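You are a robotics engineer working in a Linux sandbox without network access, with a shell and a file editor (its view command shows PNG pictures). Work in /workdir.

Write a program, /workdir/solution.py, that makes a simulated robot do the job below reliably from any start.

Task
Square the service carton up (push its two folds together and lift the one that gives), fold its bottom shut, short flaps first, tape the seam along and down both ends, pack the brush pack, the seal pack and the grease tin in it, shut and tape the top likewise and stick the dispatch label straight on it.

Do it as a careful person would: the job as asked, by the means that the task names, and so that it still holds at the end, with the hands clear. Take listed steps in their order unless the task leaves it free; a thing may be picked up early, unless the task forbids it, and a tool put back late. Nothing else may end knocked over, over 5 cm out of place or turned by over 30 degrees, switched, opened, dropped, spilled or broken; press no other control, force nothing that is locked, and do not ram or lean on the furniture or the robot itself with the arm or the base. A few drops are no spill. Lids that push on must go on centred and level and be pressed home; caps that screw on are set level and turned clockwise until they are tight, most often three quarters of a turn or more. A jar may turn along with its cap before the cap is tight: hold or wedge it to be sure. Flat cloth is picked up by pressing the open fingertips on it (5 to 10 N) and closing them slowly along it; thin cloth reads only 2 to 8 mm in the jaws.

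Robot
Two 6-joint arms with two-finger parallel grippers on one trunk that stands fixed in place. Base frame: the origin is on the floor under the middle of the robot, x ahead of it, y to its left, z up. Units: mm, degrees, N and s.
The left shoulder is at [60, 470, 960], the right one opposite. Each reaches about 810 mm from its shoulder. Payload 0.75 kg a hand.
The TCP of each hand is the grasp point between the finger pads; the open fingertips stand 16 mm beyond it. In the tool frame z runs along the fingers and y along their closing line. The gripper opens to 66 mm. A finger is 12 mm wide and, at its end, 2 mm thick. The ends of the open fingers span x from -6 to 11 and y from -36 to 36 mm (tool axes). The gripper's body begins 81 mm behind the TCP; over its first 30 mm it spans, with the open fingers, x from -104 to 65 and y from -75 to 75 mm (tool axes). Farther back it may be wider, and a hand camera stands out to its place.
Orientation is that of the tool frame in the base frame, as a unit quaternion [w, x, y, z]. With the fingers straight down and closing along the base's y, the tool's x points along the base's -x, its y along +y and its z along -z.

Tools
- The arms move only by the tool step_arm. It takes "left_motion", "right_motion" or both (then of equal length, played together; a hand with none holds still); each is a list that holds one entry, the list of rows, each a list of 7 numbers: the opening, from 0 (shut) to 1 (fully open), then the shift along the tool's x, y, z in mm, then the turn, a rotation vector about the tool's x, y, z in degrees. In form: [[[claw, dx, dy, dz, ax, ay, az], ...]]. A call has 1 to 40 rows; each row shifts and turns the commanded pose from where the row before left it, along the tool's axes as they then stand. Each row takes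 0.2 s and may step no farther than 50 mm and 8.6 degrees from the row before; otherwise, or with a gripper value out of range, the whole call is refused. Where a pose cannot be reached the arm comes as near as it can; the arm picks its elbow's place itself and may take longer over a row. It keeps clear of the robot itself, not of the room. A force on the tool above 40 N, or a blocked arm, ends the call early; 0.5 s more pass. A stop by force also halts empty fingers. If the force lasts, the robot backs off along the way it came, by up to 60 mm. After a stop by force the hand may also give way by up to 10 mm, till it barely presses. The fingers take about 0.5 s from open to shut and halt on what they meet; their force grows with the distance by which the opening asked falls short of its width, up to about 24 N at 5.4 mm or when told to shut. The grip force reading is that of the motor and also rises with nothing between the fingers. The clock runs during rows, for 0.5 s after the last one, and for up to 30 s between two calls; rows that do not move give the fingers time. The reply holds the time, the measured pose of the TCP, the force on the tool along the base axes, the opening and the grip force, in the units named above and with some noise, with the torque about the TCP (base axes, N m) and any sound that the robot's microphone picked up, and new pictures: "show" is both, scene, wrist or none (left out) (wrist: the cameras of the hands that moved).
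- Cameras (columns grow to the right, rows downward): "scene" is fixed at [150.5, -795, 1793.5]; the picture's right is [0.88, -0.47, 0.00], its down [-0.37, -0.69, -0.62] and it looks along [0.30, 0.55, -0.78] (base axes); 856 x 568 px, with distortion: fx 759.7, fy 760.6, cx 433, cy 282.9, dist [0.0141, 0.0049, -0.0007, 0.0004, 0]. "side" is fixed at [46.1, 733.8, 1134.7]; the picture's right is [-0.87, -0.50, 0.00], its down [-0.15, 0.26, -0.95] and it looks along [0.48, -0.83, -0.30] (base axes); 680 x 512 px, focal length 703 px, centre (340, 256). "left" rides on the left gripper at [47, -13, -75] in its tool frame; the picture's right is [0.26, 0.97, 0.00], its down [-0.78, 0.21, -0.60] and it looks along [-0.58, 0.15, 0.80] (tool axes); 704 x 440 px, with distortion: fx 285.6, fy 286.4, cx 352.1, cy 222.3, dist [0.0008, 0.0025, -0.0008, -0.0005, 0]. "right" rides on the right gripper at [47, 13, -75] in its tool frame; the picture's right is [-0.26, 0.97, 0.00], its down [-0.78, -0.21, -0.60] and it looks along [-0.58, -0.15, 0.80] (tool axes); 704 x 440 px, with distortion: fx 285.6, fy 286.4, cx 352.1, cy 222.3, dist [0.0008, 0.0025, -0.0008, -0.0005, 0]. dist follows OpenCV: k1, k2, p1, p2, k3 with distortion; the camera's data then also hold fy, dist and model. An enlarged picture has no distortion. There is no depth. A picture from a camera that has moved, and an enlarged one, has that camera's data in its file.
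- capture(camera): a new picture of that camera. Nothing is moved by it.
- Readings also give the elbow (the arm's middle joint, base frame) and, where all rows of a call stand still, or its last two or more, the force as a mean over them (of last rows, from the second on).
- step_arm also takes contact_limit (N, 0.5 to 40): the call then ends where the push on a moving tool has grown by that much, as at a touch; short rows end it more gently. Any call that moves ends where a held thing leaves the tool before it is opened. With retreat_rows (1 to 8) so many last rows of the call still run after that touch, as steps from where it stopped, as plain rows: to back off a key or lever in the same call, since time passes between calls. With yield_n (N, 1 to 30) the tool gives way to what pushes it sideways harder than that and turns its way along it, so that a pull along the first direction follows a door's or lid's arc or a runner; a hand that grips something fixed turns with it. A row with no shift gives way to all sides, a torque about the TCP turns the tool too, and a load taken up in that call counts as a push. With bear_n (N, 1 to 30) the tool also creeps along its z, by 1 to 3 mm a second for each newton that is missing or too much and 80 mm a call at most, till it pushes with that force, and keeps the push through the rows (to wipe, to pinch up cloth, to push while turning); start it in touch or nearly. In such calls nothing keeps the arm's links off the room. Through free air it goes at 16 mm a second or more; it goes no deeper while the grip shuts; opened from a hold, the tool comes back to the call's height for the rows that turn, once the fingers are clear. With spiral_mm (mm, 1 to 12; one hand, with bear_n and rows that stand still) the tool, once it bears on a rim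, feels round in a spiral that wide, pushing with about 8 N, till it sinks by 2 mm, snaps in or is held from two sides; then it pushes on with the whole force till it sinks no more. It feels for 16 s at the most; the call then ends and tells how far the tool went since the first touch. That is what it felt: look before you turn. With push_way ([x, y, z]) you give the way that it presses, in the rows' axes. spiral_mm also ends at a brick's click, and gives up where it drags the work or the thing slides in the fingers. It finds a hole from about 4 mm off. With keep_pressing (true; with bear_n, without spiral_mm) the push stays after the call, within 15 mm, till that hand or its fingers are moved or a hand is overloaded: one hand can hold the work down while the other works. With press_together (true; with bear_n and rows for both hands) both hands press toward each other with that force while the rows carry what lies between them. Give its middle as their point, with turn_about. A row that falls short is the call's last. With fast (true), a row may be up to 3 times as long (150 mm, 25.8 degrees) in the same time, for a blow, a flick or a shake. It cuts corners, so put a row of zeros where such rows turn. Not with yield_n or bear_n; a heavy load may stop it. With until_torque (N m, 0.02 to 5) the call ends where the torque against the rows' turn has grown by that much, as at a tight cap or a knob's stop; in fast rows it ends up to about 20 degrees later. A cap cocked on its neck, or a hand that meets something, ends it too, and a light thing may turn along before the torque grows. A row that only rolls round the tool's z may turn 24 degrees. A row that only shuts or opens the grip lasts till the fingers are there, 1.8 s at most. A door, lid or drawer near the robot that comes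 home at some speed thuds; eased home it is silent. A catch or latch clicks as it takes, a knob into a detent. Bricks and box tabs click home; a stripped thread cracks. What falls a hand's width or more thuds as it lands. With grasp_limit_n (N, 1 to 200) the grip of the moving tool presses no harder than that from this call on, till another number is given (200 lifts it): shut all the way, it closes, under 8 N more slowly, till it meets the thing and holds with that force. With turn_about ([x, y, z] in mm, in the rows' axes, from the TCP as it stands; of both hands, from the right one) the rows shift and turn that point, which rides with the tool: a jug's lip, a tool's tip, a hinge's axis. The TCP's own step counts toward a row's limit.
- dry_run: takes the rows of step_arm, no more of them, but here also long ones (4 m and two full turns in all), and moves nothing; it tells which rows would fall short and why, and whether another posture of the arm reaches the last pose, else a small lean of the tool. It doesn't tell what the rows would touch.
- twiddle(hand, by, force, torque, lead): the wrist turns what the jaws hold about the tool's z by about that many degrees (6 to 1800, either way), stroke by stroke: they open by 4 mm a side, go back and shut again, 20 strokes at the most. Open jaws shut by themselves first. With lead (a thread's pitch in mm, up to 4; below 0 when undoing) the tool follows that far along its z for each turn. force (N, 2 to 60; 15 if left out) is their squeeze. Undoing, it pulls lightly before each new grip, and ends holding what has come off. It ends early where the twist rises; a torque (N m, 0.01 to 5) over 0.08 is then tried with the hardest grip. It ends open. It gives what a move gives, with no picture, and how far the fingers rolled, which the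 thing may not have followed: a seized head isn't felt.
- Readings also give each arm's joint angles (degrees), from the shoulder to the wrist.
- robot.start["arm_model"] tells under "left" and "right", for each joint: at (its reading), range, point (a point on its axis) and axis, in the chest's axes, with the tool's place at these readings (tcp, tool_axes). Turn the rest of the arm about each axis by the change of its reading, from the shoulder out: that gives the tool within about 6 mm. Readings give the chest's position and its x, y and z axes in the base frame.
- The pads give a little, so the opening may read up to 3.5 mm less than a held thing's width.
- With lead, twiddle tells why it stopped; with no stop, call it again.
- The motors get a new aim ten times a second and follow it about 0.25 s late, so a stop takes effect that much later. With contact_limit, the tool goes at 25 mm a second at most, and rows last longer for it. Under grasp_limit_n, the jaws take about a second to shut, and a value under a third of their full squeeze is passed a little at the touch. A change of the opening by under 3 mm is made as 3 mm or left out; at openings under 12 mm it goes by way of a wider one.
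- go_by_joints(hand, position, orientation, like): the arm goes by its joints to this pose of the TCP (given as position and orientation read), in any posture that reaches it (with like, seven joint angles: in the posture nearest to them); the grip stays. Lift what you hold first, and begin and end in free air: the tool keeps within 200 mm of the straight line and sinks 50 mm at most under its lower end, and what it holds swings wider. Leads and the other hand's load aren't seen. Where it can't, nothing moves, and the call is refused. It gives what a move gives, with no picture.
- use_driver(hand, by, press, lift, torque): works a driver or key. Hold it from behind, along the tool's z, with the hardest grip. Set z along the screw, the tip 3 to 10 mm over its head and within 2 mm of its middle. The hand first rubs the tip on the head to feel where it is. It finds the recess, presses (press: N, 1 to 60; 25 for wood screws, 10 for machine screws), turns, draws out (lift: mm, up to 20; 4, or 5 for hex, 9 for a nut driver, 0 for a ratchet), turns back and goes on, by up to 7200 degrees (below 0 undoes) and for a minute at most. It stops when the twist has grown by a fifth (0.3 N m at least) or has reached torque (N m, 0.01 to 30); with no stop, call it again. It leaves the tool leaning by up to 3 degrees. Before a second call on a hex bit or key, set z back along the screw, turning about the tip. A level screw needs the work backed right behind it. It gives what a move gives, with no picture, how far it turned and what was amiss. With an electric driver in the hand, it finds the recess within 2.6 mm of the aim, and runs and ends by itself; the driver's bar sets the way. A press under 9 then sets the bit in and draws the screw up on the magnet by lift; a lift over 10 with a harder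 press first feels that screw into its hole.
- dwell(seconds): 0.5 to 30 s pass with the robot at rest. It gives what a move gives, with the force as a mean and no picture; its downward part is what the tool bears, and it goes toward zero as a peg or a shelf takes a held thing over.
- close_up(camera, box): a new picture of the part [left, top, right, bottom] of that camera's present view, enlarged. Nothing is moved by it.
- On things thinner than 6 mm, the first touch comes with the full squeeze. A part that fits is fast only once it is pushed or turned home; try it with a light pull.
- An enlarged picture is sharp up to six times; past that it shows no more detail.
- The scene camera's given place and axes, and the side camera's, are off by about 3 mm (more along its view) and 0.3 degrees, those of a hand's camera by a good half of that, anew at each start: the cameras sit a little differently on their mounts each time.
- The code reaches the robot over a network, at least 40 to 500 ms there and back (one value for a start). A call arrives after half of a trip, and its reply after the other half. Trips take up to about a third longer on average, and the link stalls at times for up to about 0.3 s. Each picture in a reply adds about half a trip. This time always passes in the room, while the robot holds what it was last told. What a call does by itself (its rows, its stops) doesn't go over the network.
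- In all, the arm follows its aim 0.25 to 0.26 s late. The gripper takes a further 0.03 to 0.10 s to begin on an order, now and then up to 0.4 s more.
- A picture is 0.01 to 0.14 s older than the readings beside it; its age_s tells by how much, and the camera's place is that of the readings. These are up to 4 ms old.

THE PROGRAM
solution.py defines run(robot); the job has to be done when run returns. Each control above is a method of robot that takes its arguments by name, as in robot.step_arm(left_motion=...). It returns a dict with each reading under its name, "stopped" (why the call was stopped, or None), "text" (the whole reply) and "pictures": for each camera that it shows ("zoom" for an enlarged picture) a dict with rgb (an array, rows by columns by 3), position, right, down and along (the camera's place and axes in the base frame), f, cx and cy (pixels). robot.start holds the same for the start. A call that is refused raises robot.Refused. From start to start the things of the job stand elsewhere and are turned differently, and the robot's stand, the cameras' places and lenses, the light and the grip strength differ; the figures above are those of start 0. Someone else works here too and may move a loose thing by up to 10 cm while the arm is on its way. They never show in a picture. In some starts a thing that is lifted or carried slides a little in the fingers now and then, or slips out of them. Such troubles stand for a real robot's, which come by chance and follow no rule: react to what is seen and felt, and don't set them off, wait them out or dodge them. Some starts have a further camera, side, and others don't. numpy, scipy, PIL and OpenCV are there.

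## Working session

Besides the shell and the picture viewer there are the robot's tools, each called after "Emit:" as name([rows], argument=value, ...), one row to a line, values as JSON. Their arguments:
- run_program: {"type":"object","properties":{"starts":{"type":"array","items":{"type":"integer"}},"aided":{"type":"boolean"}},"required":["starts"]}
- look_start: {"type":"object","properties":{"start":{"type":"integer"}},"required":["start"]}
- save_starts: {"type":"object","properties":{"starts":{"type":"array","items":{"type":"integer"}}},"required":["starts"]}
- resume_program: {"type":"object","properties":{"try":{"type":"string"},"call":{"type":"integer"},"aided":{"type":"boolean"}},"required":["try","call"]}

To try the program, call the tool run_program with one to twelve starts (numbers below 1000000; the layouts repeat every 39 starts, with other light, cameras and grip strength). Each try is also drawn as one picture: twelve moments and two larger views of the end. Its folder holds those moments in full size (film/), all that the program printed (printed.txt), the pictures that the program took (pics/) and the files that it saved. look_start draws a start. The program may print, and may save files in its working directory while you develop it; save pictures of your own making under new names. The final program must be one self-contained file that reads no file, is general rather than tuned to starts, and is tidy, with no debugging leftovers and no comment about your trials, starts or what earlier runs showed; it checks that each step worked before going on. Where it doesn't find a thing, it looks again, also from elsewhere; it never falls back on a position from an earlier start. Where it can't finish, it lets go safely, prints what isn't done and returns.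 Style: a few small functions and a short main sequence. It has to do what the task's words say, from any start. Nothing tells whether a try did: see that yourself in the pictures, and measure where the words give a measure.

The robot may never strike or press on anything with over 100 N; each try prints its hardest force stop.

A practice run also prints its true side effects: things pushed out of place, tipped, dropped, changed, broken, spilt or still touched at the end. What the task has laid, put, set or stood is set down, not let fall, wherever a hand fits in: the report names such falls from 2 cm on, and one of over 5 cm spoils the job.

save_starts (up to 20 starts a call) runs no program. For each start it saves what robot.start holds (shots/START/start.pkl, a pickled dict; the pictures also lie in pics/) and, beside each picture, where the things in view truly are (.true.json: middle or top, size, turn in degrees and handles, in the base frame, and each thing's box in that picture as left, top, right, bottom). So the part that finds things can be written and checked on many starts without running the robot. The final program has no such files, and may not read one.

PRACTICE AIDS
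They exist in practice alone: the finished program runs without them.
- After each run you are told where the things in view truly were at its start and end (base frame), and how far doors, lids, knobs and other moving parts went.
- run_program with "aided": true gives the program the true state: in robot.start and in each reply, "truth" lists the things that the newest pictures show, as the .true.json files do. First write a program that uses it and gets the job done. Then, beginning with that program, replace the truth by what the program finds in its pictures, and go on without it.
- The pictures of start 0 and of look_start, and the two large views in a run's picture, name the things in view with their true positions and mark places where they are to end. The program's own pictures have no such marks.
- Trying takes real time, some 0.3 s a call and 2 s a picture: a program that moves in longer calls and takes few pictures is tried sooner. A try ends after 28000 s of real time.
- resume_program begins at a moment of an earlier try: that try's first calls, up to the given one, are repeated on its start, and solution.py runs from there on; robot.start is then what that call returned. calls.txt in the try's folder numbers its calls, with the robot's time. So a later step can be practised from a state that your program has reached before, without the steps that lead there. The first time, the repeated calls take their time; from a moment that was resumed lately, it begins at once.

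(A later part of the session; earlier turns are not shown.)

```bash
cd /workdir && cat dev/main.py dev/dbg.py r.sh g.sh s.sh m.sh; ls runs/096_start5 runs/096_start5/film | head -60
```

```text
NAMES='square stand shorts longs tape flip spread brush seal tin shorts2 longs2 tape2 label'.split()
def dev(robot):
    def first(S):
        S['bench']=b=survey(S['rig']); log(b.edge,b.end,*[f'{k.name[:5]}{p.round()}' for k,p in b.at.items()])
    def stage(j):
        def f(S):
            D.bench=S['bench']; attempt(S['rig'],S['bench'],*j[1:])
        return f
    stages(robot,[('survey',first)]+[(n,stage(j)) for n,j in zip(NAMES,JOB)])
    b=D.bench.box
    if b and D.last=='label': log('  > label',D.seen.get('dispatch label',{}).get('centre'),D.seen.get('dispatch label',{}).get('yaw'),'box',truebox()); snap('end',b.at(0,0,-30),260)
# ---- development harness
import pickle, os, traceback, time
np.set_printoptions(precision=1, suppress=True, linewidth=200)
class D:
    f=None; n=0; truth={}; seen={}; views=[]; rig=None; quiet=False
def log(*a):
    if D.f is None: D.f=open('log.txt','a')
    print(*a,file=D.f,flush=True)
def note(r):
    D.truth={t['name'].replace('service carton ','').replace('service ',''):t for t in r.get('truth',[])}; D.seen.update(D.truth)
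class Spy:
    def __init__(s,r): s.r=r; s.start=r.start; s.Refused=r.Refused; note(r.start)
    def __getattr__(s,name):
        def f(**k):
            r=getattr(s.r,name)(**k); D.n+=1; note(r); return r
        return f
def cstate():
    T=D.truth; o=''
    if 'carton' in T: o+=f"c{T['carton']['centre']} y{T['carton']['yaw']} t{T['carton']['tilt']} "
    g=lambda k:f"{T[k]['now']:.0f}".replace('-0','0') if k in T else '.'
    return o.replace('.0','')+'W'+(g('left wall') if 'left wall' in T else g('right wall'))+''.join(' '+e[0].upper()+','.join(g(f'{w} {e} flap') for w in('left','right','front','back')) for e in('bottom','top'))
def where():
    F=[f for f in traceback.extract_stack()[:-2] if f.name not in('go','move','follow','swing','park','run','_move','<module>','main','f','g','<lambda>','dev','rise','hover','roll','touch','trace') and 'solution' in f.filename]
    return f'{F[-1].name[:14]}:{F[-1].lineno}' if F else ''
_m=Rig.move
def _move(s,*a,**k):
    h0=len(s.heard); r=_m(s,*a,**k); o=f"#{D.n} {where()}"
    for h in SHOULDER:
        if k.get(h) is not None:
            g=k[h][-1] if isinstance(k[h],list) else k[h]; A=s.arms[h]
            o+=f" {h[0].upper()}{A.p.round().astype(int)} e{(A.p-g[0]).round().astype(int)} F{V(*s.reply[h+'_wrist_force']).round().astype(int)} w{A.width:.1f}"
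    t=D.truth.get('red tape gun')
    if getattr(D,'bench',None) and D.bench.box and s.right.taken_at is not None and t and 'handles' in t and k.get('right') is not None:
        B=Box(truebox(),D.bench.box.height); c=V(*t['centre']); h=V(*t['handles'][0]); g=np.degrees(np.arctan2((h-c)@B.u,(h-c)[2]))-11.2; c_,s_=cs(g); c-=B.at()
        o+=f" gun{g:.0f} roller{V(c@B.u-141.5*s_+50.5*c_,c@B.l+141.5/88*((c+B.at()-h)@B.l),c[2]-141.5*c_-50.5*s_).round().astype(int)} t{t['tilt']:.0f}"
    if 'put_in' in where() or 'take:' in where() or 'set_d' in where():
        for n in('brush pack','seal pack','grease tin'):
            t=D.truth.get(n)
            if t and norm(V(*t['centre'])-A.p)<150: o+=f" {n[0]}{V(*t['centre']).astype(int)}y{t['yaw']:.0f}t{t['tilt']:.0f}"
    t=D.truth.get('dispatch label')
    if t and 'label' in where(): o+=f" lab{V(*t['centre']).astype(int)}y{t['yaw']:.0f}t{t['tilt']:.0f}"
    c=cstate(); c,D.c=('' if c==getattr(D,'c','') else c),c
    if (not D.quiet and 'view_from' not in o and 'views_of' not in o and 'look_at' not in o and (c or min(A.p[2] for A in s.arms.values() if k.get(A.side) is not None)<1030 or 'gun' in o)) or r: log(o,'STOP '+(str(r)[:90] if r!='out of reach' else s.reply['text'].split('out of reach')[1].split('\n')[0][42:150]) if r else '',s.heard[h0:][:60],c)
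    return r
Rig.move=_move
def keep(v,tag=''):
    D.views.append(dict(n=D.n,tag=tag or where(),name=v.name,q=v.q,K=v.K,dist=v.dist,given=v.given,p=v.p,R=v.R,jpg=cv2.imencode('.jpg',v.rgb[...,::-1],[cv2.IMWRITE_JPEG_QUALITY,95])[1],truth=dict(D.truth),seen=dict(D.seen))); return v
_v,_o=Rig.view,Rig.overview
Rig.view=lambda s,*a,**k:keep(_v(s,*a,**k))
Rig.overview=lambda s,*a,**k:keep(_o(s,*a,**k))
def snap(name,P,size=400):
    for cam in('scene','side'):
        if not hasattr(D,cam): setattr(D,cam,View(cam,D.rig.robot.capture(camera=cam)['pictures'][cam]))
        c=getattr(D,cam); fr=V(*c.rgb.shape[1::-1]); half=fr*min(.5,size*c.K[0,0]/norm(P-c.p)/fr[1]/2); m=np.clip(c.project(P),half,fr-half)
        r=D.rig.robot.close_up(camera=cam,box=[int(v) for v in(*(m-half),*(m+half))]); cv2.imwrite(f'{name}_{cam[1]}.png',r['pictures']['zoom']['rgb'][...,::-1])
    log('   snap',name,cstate())
def run(robot):
    robot=Spy(robot)
    try: dev(robot)
    except Exception as e: log('EXC',repr(e),[(f.name,f.lineno) for f in traceback.extract_tb(e.__traceback__) if 'solution' in f.filename][2:]); _print('EXC',repr(e)[:150])
    finally: pickle.dump((D.views,D.seen,D.rig and D.rig.errors),open('views.pkl','wb'))
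import io
KINDS={k.name:k for k in(BRUSH,SEAL,TIN,LABEL,GUN,FLAT,LEAFLET)}
class Pk(pickle.Pickler):
    def persistent_id(s,o):
        if isinstance(o,Kind): return o.name
        if isinstance(o,Spy): return 'robot'
def save_state(S,name):
    D.last=name; B=S['bench'].box
    if B: B.views=list(B.views)
    S['n']=D.n; S['seen']=D.seen; S['stage']=name; sc=S['rig'].reply; S['rig'].reply={k:v for k,v in sc.items() if k not in('pictures',)}
    flat=lambda o:{'__c':type(o).__name__,**{k:flat(v) for k,v in vars(o).items() if k!='log'}} if type(o).__name__ in('Rig','Arm','Bench','Box','Folds','View') else ({k:flat(v) for k,v in o.items()} if type(o) is dict else [flat(v) for v in o] if type(o) is list else o)
    with open(f'st_{name}.pkl','wb') as f: Pk(f).dump(flat(S))
    log(f'=== {name} done call={D.n} t={sc["time_s"]:.0f}')
def load_state(path,robot):
    class U(pickle.Unpickler):
        def persistent_load(s,i): return robot if i=='robot' else KINDS[i]
    def un(o):
        if type(o) is list: return [un(v) for v in o]
        if type(o) is not dict: return o
        o={k:un(v) for k,v in o.items()}
        if '__c' not in o: return o
        c=globals()[o.pop('__c')]; x=c.__new__(c); x.__dict__.update(o)
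        if c is View: x.log=np.log(cv2.GaussianBlur(np.float32(x.rgb),(0,0),.7)+12)
        return x
    S=un(U(open(path,'rb')).load()); r=S['rig']; r.left,r.right=r.arms['left'],r.arms['right']; D.n=S['n']; D.seen.update({k:v for k,v in S['seen'].items() if k not in D.seen}); D.rig=r
    if S['bench'].gun_home is None: S['bench'].gun_home=S['bench'].at[GUN]
    return S
def truebox():
    T=D.seen
    if 'back wall' not in T or 'carton' not in T: return V(0,0,0)
    c=(V(*T['carton']['centre'])+T['back wall']['centre'])/2
    return V(c[0],c[1],wrap(T['carton']['yaw']-165,180)+165)
def spy(name,fmt):
    o,n=(globals(),name) if '.' not in name else (globals()[name.split('.')[0]],name.split('.')[1])
    f=o[n] if type(o) is dict else getattr(o,n)
    def g(*a,**k):
        t=time.time()
        try: r=f(*a,**k)
        finally: pass
        m=fmt(r,*a)
        if m: log('  >',name,m,f'({time.time()-t:.0f}s)' if time.time()-t>8 else '')
        return r
    o.__setitem__(n,g) if type(o) is dict else setattr(o,n,g)
def tr(k):
    t=D.seen.get({'tape gun':'red tape gun'}.get(k.name,k.name))
    if k is FLAT and 'carton' in D.seen: t=D.seen['carton']; return V(*(V(*t['centre'])+75*az(t['yaw']))[:2],t['yaw'])
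    return V(*t['centre'][:2],t['yaw']) if t else None
spy('Bench.locate',lambda r,b,rig,k,*a:f'{k.name} {r} true {tr(k)}')
spy('search',lambda r,*a:f'{r[0].round()} share {r[1]:.2f} true {truebox()} {cstate()}')
spy('squaring_plan',lambda r,rig,b:f'{b.at[FLAT]} -> {r[0]} {r[1]}')
spy('choose_site',lambda r,rig,b,h,*a:f'{r} score {site_score(rig,b,Box(r,h)):.0f}')
spy('lay_tape',lambda r,rig,*a:f"{r} "+rig.heard.replace('heard: ','|').replace('rip, ','r').replace('rip','r'))
spy('take_gun',lambda r,rig,*a:f"grip {rig.reply['right_grasp_force']} q{rig.right.taken_at.round()}")
spy('site_score',lambda r,*a:f'{r:.0f}' if 'recentre' in where() else '')
spy('push_folds',lambda r,rig,b,f:f'{f.length:.0f} {V(*r)}')
spy('Kind.find',lambda r,k,*a:f'{k.name} {r} true {tr(k)}' if 'confirm' in str([f.name for f in traceback.extract_stack()]) or k is STUCK else '')
Bench.gun_in_use=False
spy('Rig.grip',lambda r,s,a,w,*f:f'{a.side[0]} {a.width:.1f} {s.reply[a.side+"_grasp_force"]}' if w==0 else '')
spy('Box.taped',lambda r,b:f'{r}')
def _sight(r,s):
    A=s.rig.right; G=A.R@s.hold.T; P=A.p+G@(ROLLER-s.grip)-s.box.at(); t=D.truth.get('red tape gun'); o=''
    if t and 'handles' in t:
        B=Box(truebox(),s.box.height); c=V(*t['centre']); h=V(*t['handles'][0]); g=np.degrees(np.arctan2((h-c)@B.u,(h-c)[2]))-11.2; c_,s_=cs(g); c-=B.at()
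        o=f"true{V(c@B.u-141.5*s_+50.5*c_,c@B.l+141.5/88*((c+B.at()-h)@B.l),c[2]-141.5*c_-50.5*s_).round().astype(int)} t{t['tilt']:.0f} g{g:.0f} dbox{s.box.pose-B.pose}"
    return f"roller{V(P@s.box.u,P@s.box.l,P[2]).round().astype(int)} {o} turn{rotvec(s.hold@HOLD.T)} slid{GRIP-s.grip} shares {V(*D.shares[-4:])*100}"
spy('Pass.sight',_sight)
_fe=fit_edges; D.shares=[]
def fit_edges(*a,**k):
    r=_fe(*a,**k); D.shares.append(r[1]); return r
_tv=top_view
def top_view(*a):
    D.tv=_tv(*a); return D.tv
spy('Box.shows',lambda r,b,k:f'{k.name} {r} {16*D.tv[0].sum():.0f}')
_print=print
def print(*a,**k):
    if not k: log('  !',*a)
    else: _print(*a,**k)
def stages(robot,L):
    cfg=eval(open('/workdir/cfg.txt').read()); S={}; names=[n for n,_ in L]; i=0
    if cfg.get('state'): S=load_state(cfg['state'],robot); i=names.index(S['stage'])+1
    else: D.rig=S['rig']=Rig(robot)
    for n,f in L[i:]:
        D.quiet=n in cfg.get('quiet',('survey',)) or cfg.get('quiet')=='all'; f(S); save_state(S,n)
        if n in cfg.get('snap',()): snap(n,V(400,-170,830),520)
        if n==cfg.get('stop'): break
#!/bin/bash
# r.sh run stage [extra cfg]: prepare resume after that stage; prints the call number
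cd /workdir; d=$(ls -d runs/$1* | head -1); echo "dict(state='/workdir/$d/st_$2.pkl',$3)" > cfg.txt; ./mk.sh main; echo $(basename $d) $(grep "=== $2 done" $d/log.txt)
#!/bin/bash
# g.sh run from-regex n [cols]: n log lines from the first match on
cd /workdir; sed 's/stopped in row/row/; s/the force on the tool//; s/ (the readings.*//; s/  */ /g; s/\[ /[/g; s/, / /g; s/heard: //' runs/$1/log.txt | grep -m1 -A$3 -E "$2" | tail -n ${5:-999} | cut -c1-${4:-160}
#!/bin/bash
# s.sh N [cols] [lines]: summary of runs N
cd /workdir; for d in runs/$1*; do echo "$(basename $d): $(grep '===' $d/log.txt | tail -1 | cut -c5-) $(grep -E '> lay_tape|> take_gun' $d/log.txt | sed 's/  > lay_tape //; s/  > take_gun grip /g/; s/ q\[.*//; s/([0-9]*s)//; s/True/T/; s/False/F/' | tr '\n' ' ')"; grep -E "EXC|^  !" $d/log.txt | sed "s/a move was stopped: stopped in row//; s/the force on the tool passed its limit at//; s/ (the readings.*one//; s/; the commanded pose is now the measured one//; s/; trying again//; s/  */ /g; s/\[ /[/g; s/[(']//g; s/),//g" | cut -c1-${2:-150} | uniq | tail -${3:-4}; done
#!/bin/bash
# m.sh cols width names...  (montage from last run)
cd /workdir; d=${RUN:-$(ls -d runs/* | tail -1)}; c=$1; w=$2; shift 2; cd $d
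python3 -c "
import sys; sys.path.insert(0,'/workdir/dev')
from vis import *
fs=[f for a in sys.argv[1:] for f in sorted(glob.glob(a+'.png'))]
ims=[]
for f in fs:
    i=cv2.imread(f); i=cv2.resize(i,($w,int(i.shape[0]*$w/i.shape[1])),interpolation=cv2.INTER_AREA); i=(255*(i/255.)**.75).astype(np.uint8); cv2.putText(i,f[:-4],(4,14),0,.5,(0,255,0)); ims.append(i)
montage(ims,$c,$w)" "$@"
runs/096_start5:
calls.txt
film
film.png
log.txt
pics
printed.txt
solution.py
st_survey.pkl
views.pkl

runs/096_start5/film:
00_0s.png
01_22s.png
02_48s.png
03_91s.png
04_115s.png
05_145s.png
06_203s.png
07_264s.png
08_334s.png
09_488s.png
10_605s.png
11_731s.png
```

```bash
cd /workdir && ./g.sh 096_start5 "squaring_plan" 48 200; echo ======; ./g.sh 096_start8 "push_folds" 30 200
```

```text
 > squaring_plan [490.5 -206.5 -63.3] -> [410.5 -226.5 -82.3] (-25 33 0 1 33 True) (27s)
#72 slide:1180 L[134 722 1051] e[0 -1 -10] F[2 8 3] w65.9 c[455 -137 742] y-63 t0 W. B.,.,.,. T.,.,.,.
#73 slide:1183 R[501 -218 1040] e[4 -3 -10] F[-13 -8 -6] w65.9 c[455 -137 742] y-63 t0 W2 B.,0,0,0 T0,0,0,0
#74 slide:1183 R[495 -210 802] e[-2 4 -1] F[2 1 2] w65.9 
#75 slide:1184 R[498 -217 777] e[1 -3 0] F[2 1 3] w65.9 
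#76 slide:1184 R[498 -217 771] e[2 -2 22] F[0 0 3] w65.9 STOP row 4 (right hand): changed by as much as was asked; the 
#77 slide:1185 R[499 -217 771] e[2 -3 0] F[3 -1 15] w65.9 
#78 slide:1186 R[414 -238 770] e[1 -2 -1] F[10 6 11] w65.9 c[398 -149 742] y-81 t0 W2 B.,0,0,0 T0,0,0,0
#79 slide:1188 R[412 -236 807] e[-2 0 -4] F[-1 -1 -6] w65.9 c[397 -149 742] y-82 t0 W2 B.,0,0,0 T0,0,0,0
 > Bench.locate flat carton [406.5 -227.6 -83. ] true [407.4 -223.3 -82. ] (21s)
 > squaring_plan [406.5 -227.6 -83. ] -> [406.5 -227.6 -83. ] (-25 33 0 -1 33 False) 
#90 push_folds:1211 L[367 -120 1057] e[-1 2 7] F[-8 11 -5] w0.0 W2 B0,0,0,0 T0,0,0,0
#91 push_folds:1211 L[362 -24 1035] e[4 0 -14] F[9 -11 3] w0.0 W2 B0,0,0,0 T0,.,0,0
#92 push_folds:1211 L[356 -27 802] e[-3 -2 8] F[0 1 3] w0.0 
#93 push_folds:1211 L[362 -22 795] e[4 2 0] F[-2 3 4] w0.0 
#94 push_folds:1212 R[410 -439 1048] e[1 -3 -2] F[-8 1 -4] w0.0 W2 B0,.,0,0 T0,.,0,0
#95 push_folds:1212 R[411 -434 795] e[2 2 1] F[2 0 4] w0.0 W2 B0,0,0,0 T0,0,0,.
 > Kind.find flat carton [409.3 -222.4 -81.4] true [407.4 -223.3 -82. ] 
#99 push_folds:1214 L[355 -26 769] e[-4 -1 0] F[-5 8 5] w0.0 
#100 push_folds:1214 L[359 -27 758] e[1 -3 17] F[0 -2 0] w0.0 STOP row 5 (left hand): changed by as much as was asked; the c 
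#101 push_folds:1215 R[411 -440 774] e[2 -3 6] F[-7 1 4] w0.0 
#102 push_folds:1215 R[414 -438 756] e[5 -1 15] F[-2 -1 3] w0.0 STOP row 6 (right hand): changed by as much as was asked; the 
#103 push_folds:1216 L[359 -26 758] e[1 -2 1] F[6 -11 -2] w0.0 R[408 -434 761] e[-1 3 -3] F[7 -1 -6] w0.0 
#104 push_folds:1217 L[359 -35 758] e[-1 3 1] F[-6 10 5] w0.0 R[408 -432 764] e[0 0 0] F[7 -2 -5] w0.0 
#105 push_folds:1218 R[408 -420 763] e[3 -22 -1] F[-1 -1 0] w0.0 STOP row 9 (right hand): changed by as much as was asked; the W2 B0,0,0,0 T0,0,0,0
#106 push_folds:1221 L[361 -35 758] e[1 3 1] F[-4 21 3] w0.0 R[406 -419 764] e[0 1 0] F[-2 -19 3] w0.0 
#107 push_folds:1223 L[360 -33 757] e[0 3 2] F[6 -5 -8] w0.0 R[391 -303 906] e[-2 2 -3] F[-6 -7 1] w0.0 W75 B0,0,0,0 T0,0,0,0
 > push_folds 367 [2.3 1.5] (36s)
#108 overbend:1233 R[395 -328 893] e[0 -3 1] F[0 0 3] w30.2 W74 B0,0,0,0 T0,0,0,0
#109 overbend:1234 L[361 -26 760] e[2 9 -4] F[5 -7 -8] w0.0 R[391 -283 899] e[1 0 3] F[-6 -5 3] w30.4 W90 B0,0,0,0 T0,0,0,0
#110 overbend:1236 L[354 10 812] e[0 0 2] F[6 -6 -7] w0.0 W85 B0,0,0,0 T0,0,0,0
#111 overbend:1237 L[353 13 1053] e[-1 3 3] F[0 1 -6] w0.0 W32 B0,1,1,0 T0,1,.,0
#112 overbend:1238 R[383 -225 890] e[0 -2 -2] F[-6 -4 1] w30.4 W32 B0,1,1,0 T0,1,1,0
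#113 overbend:1239 R[378 -180 870] e[0 -2 -2] F[-5 -4 2] w30.4 
#115 overbend:1241 R[388 -270 943] e[0 -3 -4] F[-1 1 -6] w30.4 W32 B0,1,1,0 T0,1,.,0
 > search [365. -168. -62. 76.] share 0.37 true [368. -94. 119.] c[337 -38 742] y-61 t0 W32 B0,1,.,0 T0,1,1,0 
 ! the carton has not opened up; trying again
 > search [367. -118. -61. 72.] share 0.40 true [368. -94. 119.] c[337 -38 742] y-61 t0 W32 B0,1,.,0 T0,1,1,0 
 > choose_site [410. -145. 169.] score 24 
 > Bench.locate flat carton [369.6 -105.6 -61.1] true [373.4 -103.6 -61. ] (19s)
 > squaring_plan [369.6 -105.6 -61.1] -> [409.6 -85.6 -61.1] (28 40 0 -1 33 False) 
 > Bench.locate brush pack [424. 149.1 68.3] true [425. 149. -113.] (9s)
#155 take:1025 L[436 172 1055] e[2 -2 5] F[-6 3 -2] w65.7 c[337 -38 742] y-61 t0 W32 B0,.,1,0 T0,1,1,0
#156 take:1025 L[431 174 834] e[-3 1 0] F[2 0 3] w65.7 b[425 149 755]y-113t0 s[520 226 753]y100t0 c[337 -38 742] y-61 t0 W32 B0,.,1,. T0,1,1,0
 > Kind.find brush pack [423.9 146.6 67. ] true [425. 149. -113.] 
#160 take:1027 L[430 162 792] e[0 -3 3] F[-5 3 3] w65.7 b[425 149 755]y-113t0 s[520 226 753]y100t0 
#161 take:1028 L[429 156 776] e[3 2 6] F[-11 13 14] w63.6 b[425 149 755]y-113t0 s[520 226 753]y100t0 
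 > Rig.grip l 44.1 9.1 
#163 take:1033 L[425 159 813] e[-2 4 -6] F[-1 1 -6] w44.1 b[421 154 800]y-111t2 s[520 226 753]y100t0 
======
#112 push_folds:1211 L[390 -100 1053] e[3 0 3] F[-8 12 -4] w0.0 c[399 -237 742] y-96 t0 W2 B0,.,0,0 T0,.,0,0
#113 push_folds:1211 L[383 -103 796] e[-4 -3 0] F[1 -2 3] w0.0 
#114 push_folds:1211 L[389 -96 790] e[2 4 -6] F[7 -11 -3] w0.0 
#116 push_folds:1212 R[352 -511 794] e[2 2 0] F[2 -1 3] w0.0 c[399 -237 742] y-96 t0 W2 B0,0,0,0 T0,0,.,0
 > Kind.find flat carton [392.8 -309.7 84.5] true [391.2 -311.6 -96. ] 
#120 push_folds:1214 L[386 -104 778] e[-1 -5 8] F[-7 10 3] w0.0 
#121 push_folds:1214 L[390 -102 754] e[3 -2 12] F[0 -2 1] w0.0 STOP row 8 (left hand): changed by as much as was asked; the c c[399 -237 742] y-96 t0 W2 B0,0,0,0 T0,0,0,.
#122 push_folds:1215 R[354 -516 773] e[5 -3 5] F[-5 2 4] w0.0 c[399 -237 742] y-96 t0 W2 B0,0,0,0 T0,0,.,0
#123 push_folds:1215 R[353 -517 757] e[4 -4 16] F[0 0 4] w0.0 STOP row 6 (right hand): changed by as much as was asked; the 
#124 push_folds:1216 L[389 -100 754] e[2 0 1] F[10 -11 -1] w0.0 R[347 -512 762] e[-2 1 -3] F[3 -2 -6] w0.0 
#125 push_folds:1217 L[385 -112 754] e[0 1 1] F[-8 16 7] w0.0 R[351 -510 764] e[1 -1 0] F[5 -4 -4] w0.0 c[399 -237 742] y-96 t0 W2 B0,0,0,0 T0,0,0,.
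#126 push_folds:1218 R[354 -502 765] e[0 -27 1] F[-2 -1 0] w0.0 STOP row 7 (right hand): changed by as much as was asked; the c[400 -237 742] y-95 t0 W2 B0,0,0,0 T0,0,.,0
#127 push_folds:1221 L[387 -113 754] e[1 1 1] F[-2 25 3] w0.0 R[349 -500 765] e[-1 1 1] F[-6 -18 2] w0.0 c[399 -236 742] y-96 t0 W2 B0,0,0,0 T0,0,.,0
#128 push_folds:1223 L[385 -113 753] e[-1 -1 1] F[7 -7 -6] w0.0 R[362 -385 907] e[-1 1 -2] F[-6 -4 3] w0.0 c[397 -240 742] y-96 t0 W76 B0,0,0,0 T0,0,.,0
 > push_folds 372 [-3.4 2.1] (37s)
#129 overbend:1233 R[361 -408 894] e[0 -2 1] F[-1 -2 12] w30.6 c[398 -240 743] y-95 t0 W76 B0,0,0,0 T0,0,0,.
#130 overbend:1234 L[389 -103 754] e[3 7 -7] F[4 -6 -10] w0.0 R[366 -365 900] e[2 -1 3] F[-2 -2 4] w30.9 c[401 -232 744] y-96 t1 W90 B0,0,0,0 T0,0,0,.
#131 overbend:1236 L[390 -69 812] e[-1 -4 6] F[6 -8 -6] w0.0 c[402 -231 742] y-96 t0 W88 B0,0,0,0 T0,0,.,0
#132 overbend:1237 L[391 -68 1053] e[1 1 3] F[-2 0 -4] w0.0 c[416 -178 742] y-103 t0 W38 B0,0,0,0 T.,0,0,0
#133 overbend:1238 R[371 -307 889] e[0 -2 -3] F[-6 -2 2] w30.3 
#134 overbend:1239 R[376 -262 869] e[1 -2 -3] F[-6 -3 1] w30.3 
#136 overbend:1241 R[365 -352 944] e[-1 -3 -3] F[0 1 -4] w30.3 
 > search [416. -172. -103. 79.] share 0.53 true [402.5 -236. 77. ] c[416 -178 742] y-103 t0 W38 B0,0,0,0 T2,.,0,0 
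 ! the carton has not opened up; trying again
 > search [416. -172. -103. 79.] share 0.54 true [402.5 -236. 77. ] c[416 -178 742] y-103 t0 W38 B0,0,0,0 T2,.,0,0 
 > choose_site [410. -160. 162.] score 18 
 > Bench.locate flat carton [389.2 -245.2 77. ] true [399.1 -251.1 -103. ] (18s)
 > squaring_plan [389.2 -245.2 77. ] -> [369.2 -245.2 98. ] (0 33 0 -1 33 False) 
 > Bench.locate seal pack [404.8 73.2 64.9] true [403. 71. -115.] (11s)
#176 take:1025 L[401 73 1051] e[-1 -2 1] F[-3 4 -1] w66.0 c[416 -178 742] y-103 t0 W38 B0,.,0,0 T2,.,0,0
#177 take:1025 L[406 71 838] e[2 0 1] F[2 -2 3] w66.0 s[403 71 753]y-115t0 g[517 129 757]y125t0 c[416 -178 742] y-103 t0 W38 B0,0,0,0 T2,.,0,0
```

```bash
cd /workdir && for s in 0 6 17 19 33 2; do echo "-- $s"; grep -E "overbend|> push_folds" runs/096_start$s/log.txt | head -9 | sed 's/  */ /g; s/\[ /[/g; s/ B0,.*//; s/ B[.0-9],.*//; s/overbend:1//' | cut -c1-170; done; cat src/g_carton.py
```

```text
-- 0
 > push_folds 370 [0. 2.4] (28s)
#165 233 R[408 -253 893] e[4 -3 -1] F[3 0 5] w29.9 c[409, -78, 742] y-83 t0 W73
#166 234 L[381 51 763] e[4 8 1] F[1 -1 0] w0.0 R[403 -210 900] e[2 -2 2] F[-8 -6 6] w30.4 c[411, -73, 748] y-85 t3 W91
#167 236 L[373 85 809] e[0 -3 1] F[6 -6 -5] w0.0 c[410, -72, 742] y-85 t0 W88
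#168 237 L[373 89 1049] e[0 4 -1] F[0 0 -5] w0.0 c[411, -72, 742] y-85 t0 W88
#169 238 R[398 -151 891] e[3 -2 -1] F[-7 -6 4] w30.4 c[411, -72, 742] y-85 t0 W110
#170 239 R[394 -106 869] e[3 -2 -4] F[-7 -7 2] w29.9 c[400, -71, 744] y-90 t2 W129
#172 241 R[402 -195 942] e[3 -2 -6] F[-2 -1 -5] w30.1 c[398, -73, 742] y-91 t0 W84
-- 6
 > push_folds 372 [4.1 1.6] (35s)
#126 233 R[306 -453 894] e[0 -3 2] F[1 -2 7] w30.4 c[339, -281, 742] y-94 t0 W75
#127 234 L[331 -146 758] e[2 7 -11] F[4 -7 -9] w0.0 R[311 -409 900] e[0 -2 3] F[4 -5 7] w31.0 c[343, -275, 744] y-96 t1 W90
#128 236 L[331 -113 821] e[-2 -5 8] F[4 -8 -6] w0.0 c[343, -274, 742] y-96 t0 W88
#129 237 L[333 -110 1051] e[2 4 1] F[0 0 -6] w0.0 c[343, -274, 742] y-96 t0 W88
#130 238 R[316 -352 891] e[0 -4 -1] F[-5 -2 5] w30.7 c[343, -274, 742] y-96 t0 W111
#131 239 R[321 -307 870] e[1 -4 -2] F[-5 -5 3] w30.1 c[339, -270, 743] y-98 t1 W128
#133 241 R[311 -397 944] e[-1 -5 -3] F[0 -1 -6] w30.4 c[339, -270, 742] y-98 t0 W83
-- 17
 > push_folds 371 [-3.4 1.9] (38s)
#130 233 R[339 -298 895] e[-1 -2 2] F[0 -3 12] w30.8 c[360, -122, 742] y-91 t0 W74
#131 234 L[341 9 758] e[4 8 -1] F[3 -2 -4] w0.0 R[339 -252 901] e[-1 2 4] F[-8 -4 12] w31.2 c[362, -118, 746] y-92 t2 W92
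#132 236 L[336 43 808] e[-1 -3 4] F[4 -6 -5] w0.0 c[362, -118, 742] y-92 t0 W90
#133 237 L[335 45 1051] e[-1 2 1] F[0 0 -5] w0.0 c[362, -118, 742] y-92 t0 W90
#134 238 R[340 -195 892] e[0 -1 0] F[-4 -4 4] w30.4 c[362, -117, 742] y-92 t0 W112
#135 239 R[338 -151 869] e[-2 -2 -3] F[-5 -6 3] w30.4 c[352, -116, 744] y-95 t2 W131
#137 241 R[338 -241 944] e[-2 -3 -3] F[1 1 -5] w30.4 c[349, -119, 742] y-97 t0 W87
-- 19
 > push_folds 371 [-0.6 2.6] (40s)
#110 233 R[309 -396 894] e[1 -2 1] F[0 -4 12] w30.6 c[343, -226, 743] y-93 t1 W75
#111 234 L[327 -92 759] e[2 8 -6] F[4 -8 -8] w0.0 R[312 -352 900] e[1 1 2] F[-3 -2 7] w31.3 c[347, -220, 745] y-94 t2 W91
#112 236 L[328 -58 817] e[-1 -2 7] F[3 -8 -6] w0.0 c[348, -219, 742] y-94 t0 W89
#113 237 L[328 -57 1050] e[0 1 0] F[0 -1 -4] w0.0 c[348, -219, 742] y-94 t0 W89
#114 238 R[318 -295 891] e[2 -2 -2] F[-6 -3 4] w31.0 c[349, -219, 742] y-94 t0 W111
#115 239 R[320 -251 869] e[0 -3 -5] F[-7 -6 3] w30.2 c[320, -218, 747] y-107 t4 W133
#117 241 R[312 -341 944] e[-1 -3 -4] F[0 0 -5] w30.2 c[324, -213, 742] y-107 t0 W92
-- 33
 > push_folds 372 [-2.5 -1.5] (42s)
#111 233 R[337 -402 891] e[0 -3 1] F[3 -3 11] w30.5 c[360, -226, 742] y-90 t0 W74
#112 234 L[337 -96 753] e[5 7 -7] F[6 -7 -8] w0.0 R[338 -359 897] e[1 -2 4] F[1 -3 6] w30.8 c[361, -219, 743] y-91 t1 W89
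#113 236 L[329 -61 811] e[-2 -3 6] F[5 -9 -6] w0.0 c[361, -219, 742] y-90 t0 W88
#114 237 L[330 -59 1050] e[1 3 0] F[1 -1 -5] w0.0 c[361, -219, 742] y-90 t0 W88
#115 238 R[338 -301 889] e[1 -3 1] F[-6 -2 4] w30.5 c[361, -219, 742] y-90 t0 W110
#116 239 R[335 -256 865] e[-1 -4 -4] F[-9 -7 2] w30.0 c[360, -221, 744] y-91 t1 W130
#118 241 R[336 -346 941] e[-1 -4 -2] F[0 1 -5] w30.5 c[361, -221, 742] y-93 t0 W87
-- 2
 > push_folds 368 [0.4 -1.2] (37s)
#227 233 R[291 -368 892] e[-1 -1 2] F[-1 -3 12] w30.7 
#228 234 L[329 -68 758] e[4 8 -5] F[5 -7 -8] w0.0 R[296 -324 897] e[-1 1 3] F[-9 -3 12] w31.0 W91 B-1,-1,1,2 T0,0,1,0
#229 236 L[328 -34 813] e[-2 -3 5] F[5 -8 -6] w0.0 W89 B-1,-1,1,2 T0,0,0,0
#231 238 R[303 -268 888] e[-1 -2 -1] F[-5 -5 3] w30.4 W111 B-1,-1,1,2 T0,0,0,0
#232 239 R[303 -224 865] e[-6 -4 -5] F[-9 -8 4] w29.9 W130 B-1,-1,1,2 T9,0,0,-4
#234 241 R[296 -313 942] e[-2 -3 -2] F[1 1 -6] w30.4 W87 B-1,-1,1,1 T1,0,0,-1
# ---------------------------------------------------------------- the carton

ON_FLAPS, ON_BOTTOM = 177, 105      # height of the upper creases, with the lower flaps open or shut
FLAPS = "near", "left", "far", "right"


def carton_faces(shear, upper, lower):
    """Walls and flaps about the carton's middle: x along the seam, z along the tube. Flaps at None are left out."""
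    side = az(shear) * 75
    corners = [110 * X + side, 110 * X - side, -110 * X - side, -110 * X + side]
    faces = []
    for i, a in enumerate(corners):
        along, half = corners[(i + 1) % 4] - a, 51 if i % 2 else 47
        faces.append(sheet(a - half * Z, along, 2 * half * Z))
        for up, angle in ((Z, upper[i]), (-Z, lower[i])):
            if angle is not None:
                c, s = cs(angle)
                slit = unit(along) * (2 if i % 2 else 4)
                faces.append(sheet(a + half * up + slit, along - 2 * slit, 75 * (c * up + s * np.cross(unit(along), Z))))
    return np.array(faces)


class Box:
    """The upright carton. u runs along its seam toward the robot, l across it to the left, z up from the creases."""

    def __init__(self, pose, height, shear=90, flaps=(0, 0, 0, 0), views=()):
        self.pose, self.height, self.shear, self.flaps = V(*pose), height, shear, dict(zip(FLAPS, flaps))
        self.u, self.heading, self.views = az(pose[2]), pose[2], views
        self.l = np.cross(self.u, Z)
        self.roll, self.grip = (180, -34 * Z) if height == ON_FLAPS else (0, 34 * Z)      # see squeezing

    def at(self, u=0, l=0, z=0):
        return V(*self.pose[:2], TABLE + self.height + z) + u * self.u + l * self.l

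    def crease(self, flap):
        """Middle of a flap's crease, and the level direction in which the flap shuts."""
        side = rot(Z * self.shear) @ self.u
        return {"near": (self.at(108.5, 0, -4), np.cross(side, -Z)), "far": (self.at(-108.5, 0, -4), np.cross(side, Z)),
                "left": (self.at() - 73.5 * side, -self.l), "right": (self.at() + 73.5 * side, self.l)}[flap]

    def model(self, x):
        """x: place, heading, shear and the four flaps' angles."""
        covered = min(self.flaps["left"], self.flaps["right"]) > 60
        upper = [None if covered and i % 2 == 0 else a for i, a in enumerate(x[4:])]
        faces = carton_faces(x[3], upper, [0 if self.height == ON_FLAPS else None] * 4)
        return outlined(placed(faces + (self.height - 51) * Z, x))

    def shows(self, kind):
        """Whether a pack's colour shows on the carton's floor in the views that the carton was measured in."""
        like, P = top_view([v for v in self.views if v.name != "scene"], TABLE + kind.height, kind.likeness, self.at(), 140)
        inside = (np.abs((P - self.at()) @ np.stack([self.u, self.l], 1)) < (105, 70)).all(2)
        return 16 * like[inside].sum() > 400

    def taped(self):
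        """Whether the tape's amber shows all along the seam in those views."""
        P = np.array([[self.at(u, l, 4) for l in (-10, -5, 5, 10)] for u in range(-90, 91, 15)])
        warm = [np.median((colours(v, P) - v.wood) @ (X - Y), 1) for v in self.views]
        return (np.nan_to_num(warm).max(0) > .18).all()

    def bent(self, **flaps):
        return Box(self.pose, self.height, self.shear, {**self.flaps, **flaps}.values())

    def room(self):
        return [(self.pose, [(232, 216, 0, 0, 180)])]

    def state(self):
        return V(*self.pose, self.shear, *self.flaps.values())


def lying(x):
    """Edges and faces of the open tube on its long wall; x: middle of that wall, its bearing, the walls' angle."""
    c, s = cs(x[3])
    faces = carton_faces(x[3], [0] * 4, [0] * 4) @ np.array([X, Z, -Y]) + V(75 * c, 0, 75 * s + 2)
    return outlined(placed(faces, x))


def search(views, model, guess, spread, good=.68):
    """Fit a model near the guess; if little of it is seen there, try all round."""
    best = fit_edges(views, model, guess, spread)
    for radius, count, turns in ((30, 3, (-16, 0, 16)), (80, 9, (0,))):
        if best[1] < good:
            shifts = [np.pad(radius * az(a) + turn * Z, (0, len(guess) - 3))
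                      for a in np.linspace(0, 360, count, False) for turn in turns]
            best = max([best] + [fit_edges(views, model, guess + s, spread) for s in shifts], key=lambda fit: fit[1])
    return best


def look_at_box(rig, bench, *arms, **bent):
    """Measure the upright carton anew; bent names flaps that should have come to a new angle, if all went well."""
    box, hoped, views = bench.box, bench.box.bent(**bent), []
    spread = 12, 12, 4, 4 if box.height == ON_FLAPS else .3, 8, 8, 8, 8
    for sides in ((0,) if len(arms) > 1 else (-75, 0), (45, -40)):
        views += views_of(rig, arms, box.at(0, 0, -20), 480, sides)
        x, share = search(views, hoped.model, hoped.state(), spread)
        if bent:
            unbent = fit_edges(views, box.model, V(*x[:4], *box.flaps.values()), spread)
            x, share = unbent if unbent[1] > share else (x, share)
        if share > .5:
            bench.box = Box(x[:3], box.height, x[3], x[4:], views)
            return bench.box
    raise Failed("the carton is not to be seen upright")
```

```bash
cd /workdir && cat src/a_kin.py | sed -n 1,136p | grep -nE "^def |^[A-Z_]+ =|\"\"\"" | cut -c1-170; sed -n '/^def tip/,/^$/p;/^def tool/,/^$/p;/^def hand_points/,/^$/p' src/*.py
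```

```text
1:"""Erect, tape, pack, close and label the service carton."""
11:TABLE = 740.0
15:    """A step did not work and cannot be put right."""
20:def V(*a):
24:def norm(v):
28:def unit(v):
32:def rot(v):
36:def rotvec(R):
40:def cs(a):
44:def az(a):
48:def bearing(v):
52:def wrap(a, period=360):
56:def aim(a, tilt):
57:    """Direction that leans from straight down toward the bearing a."""
62:def tool(z, x=None, y=None):
63:    """Tool axes with the fingers along z, and x or y as near as possible to what is given."""
69:def tip(p, R, y=0):
70:    """Hand pose that puts the fingertip (y mm off the middle) at p."""
76:SHOULDER = {"left": V(60, 470, 960), "right": V(60, -470, 960)}
78:STIFFNESS = V(150, 250, 300, 79, 70, 10.4)      # N m / rad
79:FRICTION = V(.25, .85, .5, .25, .3, .25)        # degrees by which a moving joint trails
80:LINKS = [0 * X, V(60, 0, 300), 300 * X, 0 * X, 200 * X, 0 * X]
83:def chain(side, q):
84:    """Joint axes, joint points, and the pose of the TCP."""
96:def fk(side, q):
100:def ik(side, p, R, flip=False):
101:    """Joint angles for a pose; flip picks the wrist posture that is bent upward."""
115:def ik_near(side, p, R, q0):
120:def slack(q):
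121:    """Degrees left to the nearest joint limit or to the stretched elbow."""
125:def ease(q):
126:    """Like slack, but the wrist's straight posture, which rows cannot pass, counts as a limit too."""
130:def shifted(side, q, error, p, R):
131:    """Where a frame on the hand truly is; error holds the joints' offsets (6) and the shoulder's (3)."""
def tool(z, x=None, y=None):
    """Tool axes with the fingers along z, and x or y as near as possible to what is given."""
    z = unit(z)
    x = unit(np.cross(y, z) if x is None else x - z * (z @ x))
    return np.stack([x, np.cross(z, x), z], 1)

def tip(p, R, y=0):
    """Hand pose that puts the fingertip (y mm off the middle) at p."""
    return p - R @ V(2, y, 16), R

def hand_points(p, R, width=0):
    """Points on the outside of a hand: fingers, rail, the two cameras and the motor."""
    w = width / 2
    parts = [((-6, 10), (w + 2,), (-16,)), ((-10, 13), (w + 9,), (0,)), ((-14, 16), (w + 16,), (15,)),
             ((-24, 25), (w + 30,), (50,)), ((-28, 25), (0, 40, 75), (65, 95)), ((-104, -65), (22,), (90, 130)),
             ((65,), (30,), (65, 90)), ((-25, 25), (25,), (150, 200))]
    points = [(x, s * y, -b) for part in parts for x, y, b in itertools.product(*part) for s in (1, -1)]
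    return p + np.array(points) @ R.T
```

```bash
cd /workdir && cat src/m_fill.py src/i_packs.py
```

```text
# ---------------------------------------------------------------- packing

LEAN = 23                                   # the hand fits into the carton only when it leans
BERTH = {BRUSH: (1, 10), SEAL: (-1, 6), TIN: (0, 0)}        # which end it goes to, and the grip from the pack's middle


def spread_longs(rig, bench):
    """Bend both long flaps outward at once, to make room for the hand."""
    def both(speed, *goals):
        rig.go(speed, touching=True, **{side: [on_edge(box, side, *goal) for goal in goals] for side in rig.arms})

    box = bench.box
    start = min(0, max(box.flaps["left"], box.flaps["right"]))
    for side, arm in rig.arms.items():
        arm.opening = 40
        rig.hover(arm, *on_edge(box, side, start, 0, 18)[:2])
    both(35, (start,), *[(a, 11) for a in np.linspace(start, -46, 8)])
    rig.call("dwell", seconds=5)
    both(50, (-35,), (-24,), (-24, 0, 30))
    if look_at_box(rig, bench, rig.left, rig.right, left=-26, right=-26).flaps["right"] > -14:
        raise Failed("the long flaps do not stay spread")


def packing_grasp(rig, bench, kind, pose):
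    """The room that the right hand has to take a pack at this pose with the lean that it needs, and how it does."""
    ways = [(turn, LEAN, 0, BERTH[kind][1]) for turn in range(0, 360, 20 if kind is TIN else 180)]
    return max((grasp_room(bench, rig.right, kind, pose, how, bench.box.room()) - abs(wrap(pose[2] + how[0] - 70)) / 40, how)
               for how in ways)


def hand_on(rig, bench, kind):
    """Bring a pack within reach of the right hand; if there is no room for it there, shift the others away first."""
    def handy(pose):
        return -norm(pose[:2] - SHOULDER["right"][:2]) - abs(pose[2] - 70) / 2

    def fits(pose):
        return packing_grasp(rig, bench, kind, pose)[0] > 7

    others = sorted(set(PACKS) & set(bench.at) - {kind}, key=lambda k: bench.at[k][1])
    while not fits(bench.at[kind]) and not shift_pack(rig, bench, kind, handy, fits):
        if not others:
            raise Failed(f"there is no way to hand the {kind.name} on")
        shift_pack(rig, bench, others.pop(0), off_to_the_left)


def put_in(rig, bench, kind):
    """Set a pack on the carton's floor; to get to an end, the hand has to lean that way too."""
    def pose(k, z):
        p, R = grasp(kind, V(*box.at(57 * end * k, 35 - off)[:2], bearing(box.l)), 0, LEAN, 20 * end, off)
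        return p + (z + (16 if end else 5)) * Z, R

    (end, off), right, box = BERTH[kind], rig.right, bench.box
    rig.park(rig.left)
    room, how = packing_grasp(rig, bench, kind, bench.locate(rig, kind, right))
    if room < 0:
        raise Failed(f"the {kind.name} has got out of reach")
    take(rig, bench, right, kind, how)
    rig.hover(right, *pose(.6, 190))
    rig.go(80, right=[pose(.6, 50), pose(1, 20)])
    rig.go(30, right=pose(1, 0))
    rig.release(right, 12)
    rig.go(60, right=[pose(.85, 25), pose(.6, 50), pose(.6, 190)])


def pack(rig, bench, kind):
    if not bench.box.shows(kind):
        attempt(rig, bench, hand_on, kind)
        put_in(rig, bench, kind)
        if not look_at_box(rig, bench, rig.right).shows(kind):
            raise Failed(f"the {kind.name} is not in the carton")
    del bench.at[kind]


# ---------------------------------------------------------------- moving the packs

def grasp(kind, pose, turn, tilt, roll=0, off=0):
    """Hand pose that takes a pack across its width, with the fingers leaning toward its bearing plus turn."""
    ahead = az(pose[2] + turn)
    R = rot(ahead * roll) @ tool(aim(pose[2] + turn, tilt), x=-ahead)
    return tip(V(*pose[:2], TABLE + kind.blocks[0][4] - 15) + off * ahead, R)


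def opening(kind):
    return min(66, kind.blocks[0][1] + 19)


def grasp_room(bench, arm, kind, pose, how, also=()):
    """Free room round the hand in this grasp, up to 12 mm; negative if it hits something or is out of reach."""
    p, R = grasp(kind, pose, *how)
    if not (arm.reaches(p, R) and arm.reaches(p + 70 * Z, R)):
        return -99
    points = hand_points(p, R, opening(kind))
    points = np.r_[points, points - 40 * R[:, 2]]
    return min(12, bench.gap(points) - 4, bench.gap(points, set(PACKS) - {kind}) + 4, *(distance(points, *a) - 4 for a in also))


def grasps(bench, arm, kind, also=()):
    """The ways for this arm to take a pack, as (worth, (turn, tilt, roll)): the roomy and upright ones first."""
    ways = itertools.product(range(0, 360, 20 if kind is TIN else 180), (0, 15, -15, 30, -30, 42), (0, 8, -8, 16, -16))
    return sorted(((grasp_room(bench, arm, kind, bench.at[kind], how, also) - abs(how[1]) / 15 - abs(how[2]) / 3, how)
                   for how in ways), reverse=True)


def take(rig, bench, arm, kind, how):
    """Pick a pack up by a grasp chosen just before."""
    arm.opening = opening(kind)
    p, R = grasp(kind, bench.at[kind], *how)
    rig.hover(arm, p - 40 * R[:, 2] + 30 * Z, R)
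    bench.confirm(rig, kind, arm)
    rig.go(80, **{arm.side: [(p - 40 * R[:, 2], R), (p - 22 * R[:, 2], R)]})
    rig.go(40, **{arm.side: (p, R)})
    rig.grip(arm, 0, 10)
    if abs(arm.width - kind.blocks[0][1]) > 9:
        raise Failed(f"the {kind.name} is not in the hand")
    arm.taken_at = arm.q
    rig.go(80, **{arm.side: (p + 50 * Z, R)})


def set_down(rig, arm, goal, height=TABLE + 135):
    """Carry what the hand holds to a place on the table, given by the joint angles there, and leave it there."""
    way = arm.ascent(goal, height)[::-1]
    rig.rise(arm, height)
    rig.swing(arm, way[0], 150)
    rig.trace(arm, way[:-2], 100)
    rig.trace(arm, way[-2:], 30)
    rig.release(arm, 22)
    rig.rise(arm)


def put_back(rig, arm):
    set_down(rig, arm, arm.taken_at, HOVER + 110)


def spots(bench, worth):
    """Places on the left half of the table, the best first."""
    grid = itertools.product(np.arange(bench.edge + 42, 620, 20), np.arange(-50, bench.end - 50, 20), range(0, 180, 30))
    return sorted((V(*spot) for spot in grid), key=worth, reverse=True)


def free_spot(bench, arm, kind, how, worth, fits, also):
    """The pose of most worth that fits, and in which this grasp can set the pack down."""
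    for spot in spots(bench, worth):
        if bench.gap(patch(spot, *kind.blocks[0][:2]), set(bench.at) - {kind}) > 16 and fits(spot):
            for pose in (spot, spot + 180 * Z):
                if grasp_room(bench, arm, kind, pose, how, also) > 8:
                    return pose
    return None


def shift_pack(rig, bench, kind, worth, fits=lambda spot: True):
    """Put a pack on the free spot of most worth that fits; tells whether there was one."""
    also = bench.box.room() if bench.box else ()
    arm = max(rig.arms.values(), key=lambda a: grasps(bench, a, kind, also)[0][0] + 6 * (a is rig.left))
    rig.park(rig.arms[OTHER[arm.side]])
    bench.locate(rig, kind, arm)
    ways = grasps(bench, arm, kind, also)
    for room, how in ways[:12]:
        pose = free_spot(bench, arm, kind, how, worth, fits, also) if room > max(ways[0][0] - 8, -20) else None
        if pose is not None:
            take(rig, bench, arm, kind, how)
            p, R = grasp(kind, pose, *how)
            set_down(rig, arm, arm.solve(p + Z, R))
            bench.at[kind] = pose
            return True
    return False


def off_to_the_left(pose):
    return min(pose[1], 260) - abs(pose[0] - 380) / 2


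def clear_away(rig, bench, points, margin):
    """Shift the packs that lie near these points off to the left."""
    for _ in range(8):
        kinds = bench.in_the_way(points, margin)
        if not kinds:
            return
        attempt(rig, bench, shift_pack, max(kinds, key=lambda k: grasps(bench, rig.left, k)[0][0]), off_to_the_left)
    raise Failed("the packs are still in the way")
```

```bash
cd /workdir && ./g.sh 096_start6 "=== brush done" 70 190 | grep -vE "hover|view" | sed 's/ c\[.*//' | cut -c1-170 | head -60
```

```text
=== brush done call=631 t=2042
 > Box.shows seal pack False 0 
 > Bench.locate seal pack [372.9 269.4 2.1] true [369. 270. -179.] 
#638 take:1025 L[373 270 1051] e[2 1 0] F[-6 4 -3] w65.9
#639 take:1025 L[369 269 837] e[-2 0 0] F[3 -1 4] w65.9 s[369 270 753]y-179t0 g[449 267 757]y-110t0
 > Kind.find seal pack [372.4 270.6 1.4] true [369. 270. -179.] 
#643 take:1027 L[372 271 791] e[2 1 2] F[1 0 3] w65.9 s[369 270 753]y-179t0 g[449 267 757]y-110t0 
#644 take:1028 L[371 268 768] e[1 -1 1] F[1 -1 4] w65.9 s[369 270 753]y-179t0 g[449 267 757]y-110t0 
 > Rig.grip l 50.9 9.2 
#646 take:1033 L[372 270 815] e[1 1 -2] F[-1 1 -5] w50.9 s[371 270 802]y-179t1 g[449 267 757]y-110t0 
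#647 set_down:1039 L[371 272 875] e[-1 1 0] F[0 0 -5] w50.9 s[370 271 863]y-179t1 g[449 267 757]y-110t0 
#648 set_down:1040 L[248 30 872] e[0 1 -3] F[-4 10 -1] w50.9 s[247 29 860]y179t1
#649 set_down:1041 L[250 31 799] e[2 1 1] F[1 -4 3] w50.9 s[248 30 787]y179t1
#650 set_down:1042 L[246 28 767] e[-2 -2 -1] F[0 -2 3] w50.9 s[244 27 755]y179t0 
#652 set_down:1044 L[245 28 1050] e[-1 -1 0] F[-5 12 -6] w65.9
#654 put_in:1668 L[126 725 1046] e[-1 1 -12] F[2 6 4] w65.9
 > Bench.locate seal pack [246.9 26.9 -0.7] true [244. 27. 179.] (12s)
#664 take:1025 R[247 -7 1032] e[5 -1 -18] F[-9 -16 -6] w65.9
#665 take:1025 R[260 26 833] e[-1 -1 0] F[2 3 3] w65.9 s[244 27 753]y179t0
 > Kind.find seal pack [246.2 27.7 -0.7] true [244. 27. 179.] 
#669 take:1027 R[252 27 789] e[-1 0 2] F[2 3 3] w65.9 s[244 27 753]y179t0 
#670 take:1028 R[246 27 765] e[0 0 -1] F[0 0 2] w65.9 s[244 27 753]y179t0 
 > Rig.grip r 50.9 9.3 
#672 take:1033 R[246 25 811] e[1 -2 -5] F[0 2 -6] w50.9 s[245 23 803]y179t1 
#673 put_in:1673 R[230 -2 1053] e[-1 1 3] F[7 14 2] w50.9 s[229 -4 1045]y179t0
#674 put_in:1673 R[384 -166 1052] e[1 -4 2] F[7 7 2] w50.9 s[385 -168 1044]y81t19
#675 put_in:1673 R[382 -162 975] e[-1 0 4] F[1 0 3] w50.9 s[383 -164 967]y81t20
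#676 put_in:1674 R[408 -163 802] e[2 3 0] F[-6 -4 4] w50.9 b[290 -153 762]y-99t0 s[408 -165 794]y81t20
#677 put_in:1675 R[406 -167 780] e[1 -1 -2] F[1 1 4] w50.9 b[290 -153 762]y-99t0 s[407 -168 772]y81t20 
#679 put_in:1677 R[381 -161 972] e[-3 1 0] F[0 0 -5] w63.0
 > search [350. -188. 171. 91. -2. -29. 1. -27.] share 0.90 true [346.5 -187. 171. ]
 > Box.shows seal pack False 208 
 ! the seal pack is not in the carton; trying again
 > search [350. -188. 171. 91. -3. -28. 1. -27.] share 0.89 true [346.5 -187. 171. ]
 > Box.shows seal pack False 171 
#705 put_in:1668 L[127 727 1052] e[-1 2 -6] F[2 6 2] w65.9
 ! the seal pack is not to be seen; trying again
 > search [350. -188. 171. 91. -3. -28. 1. -27.] share 0.88 true [346.5 -187. 171. ]
 > Box.shows seal pack False 210 
#746 put_in:1668 L[121 725 1042] e[-7 0 -16] F[2 6 3] w65.9
EXC Failed('the seal pack is not to be seen') [('stages' 1953) ('f' 1962) ('attempt' 1791) ('pack' 1683) ('put_in' 1669) ('g' 1908) ('locate' 783)]
```

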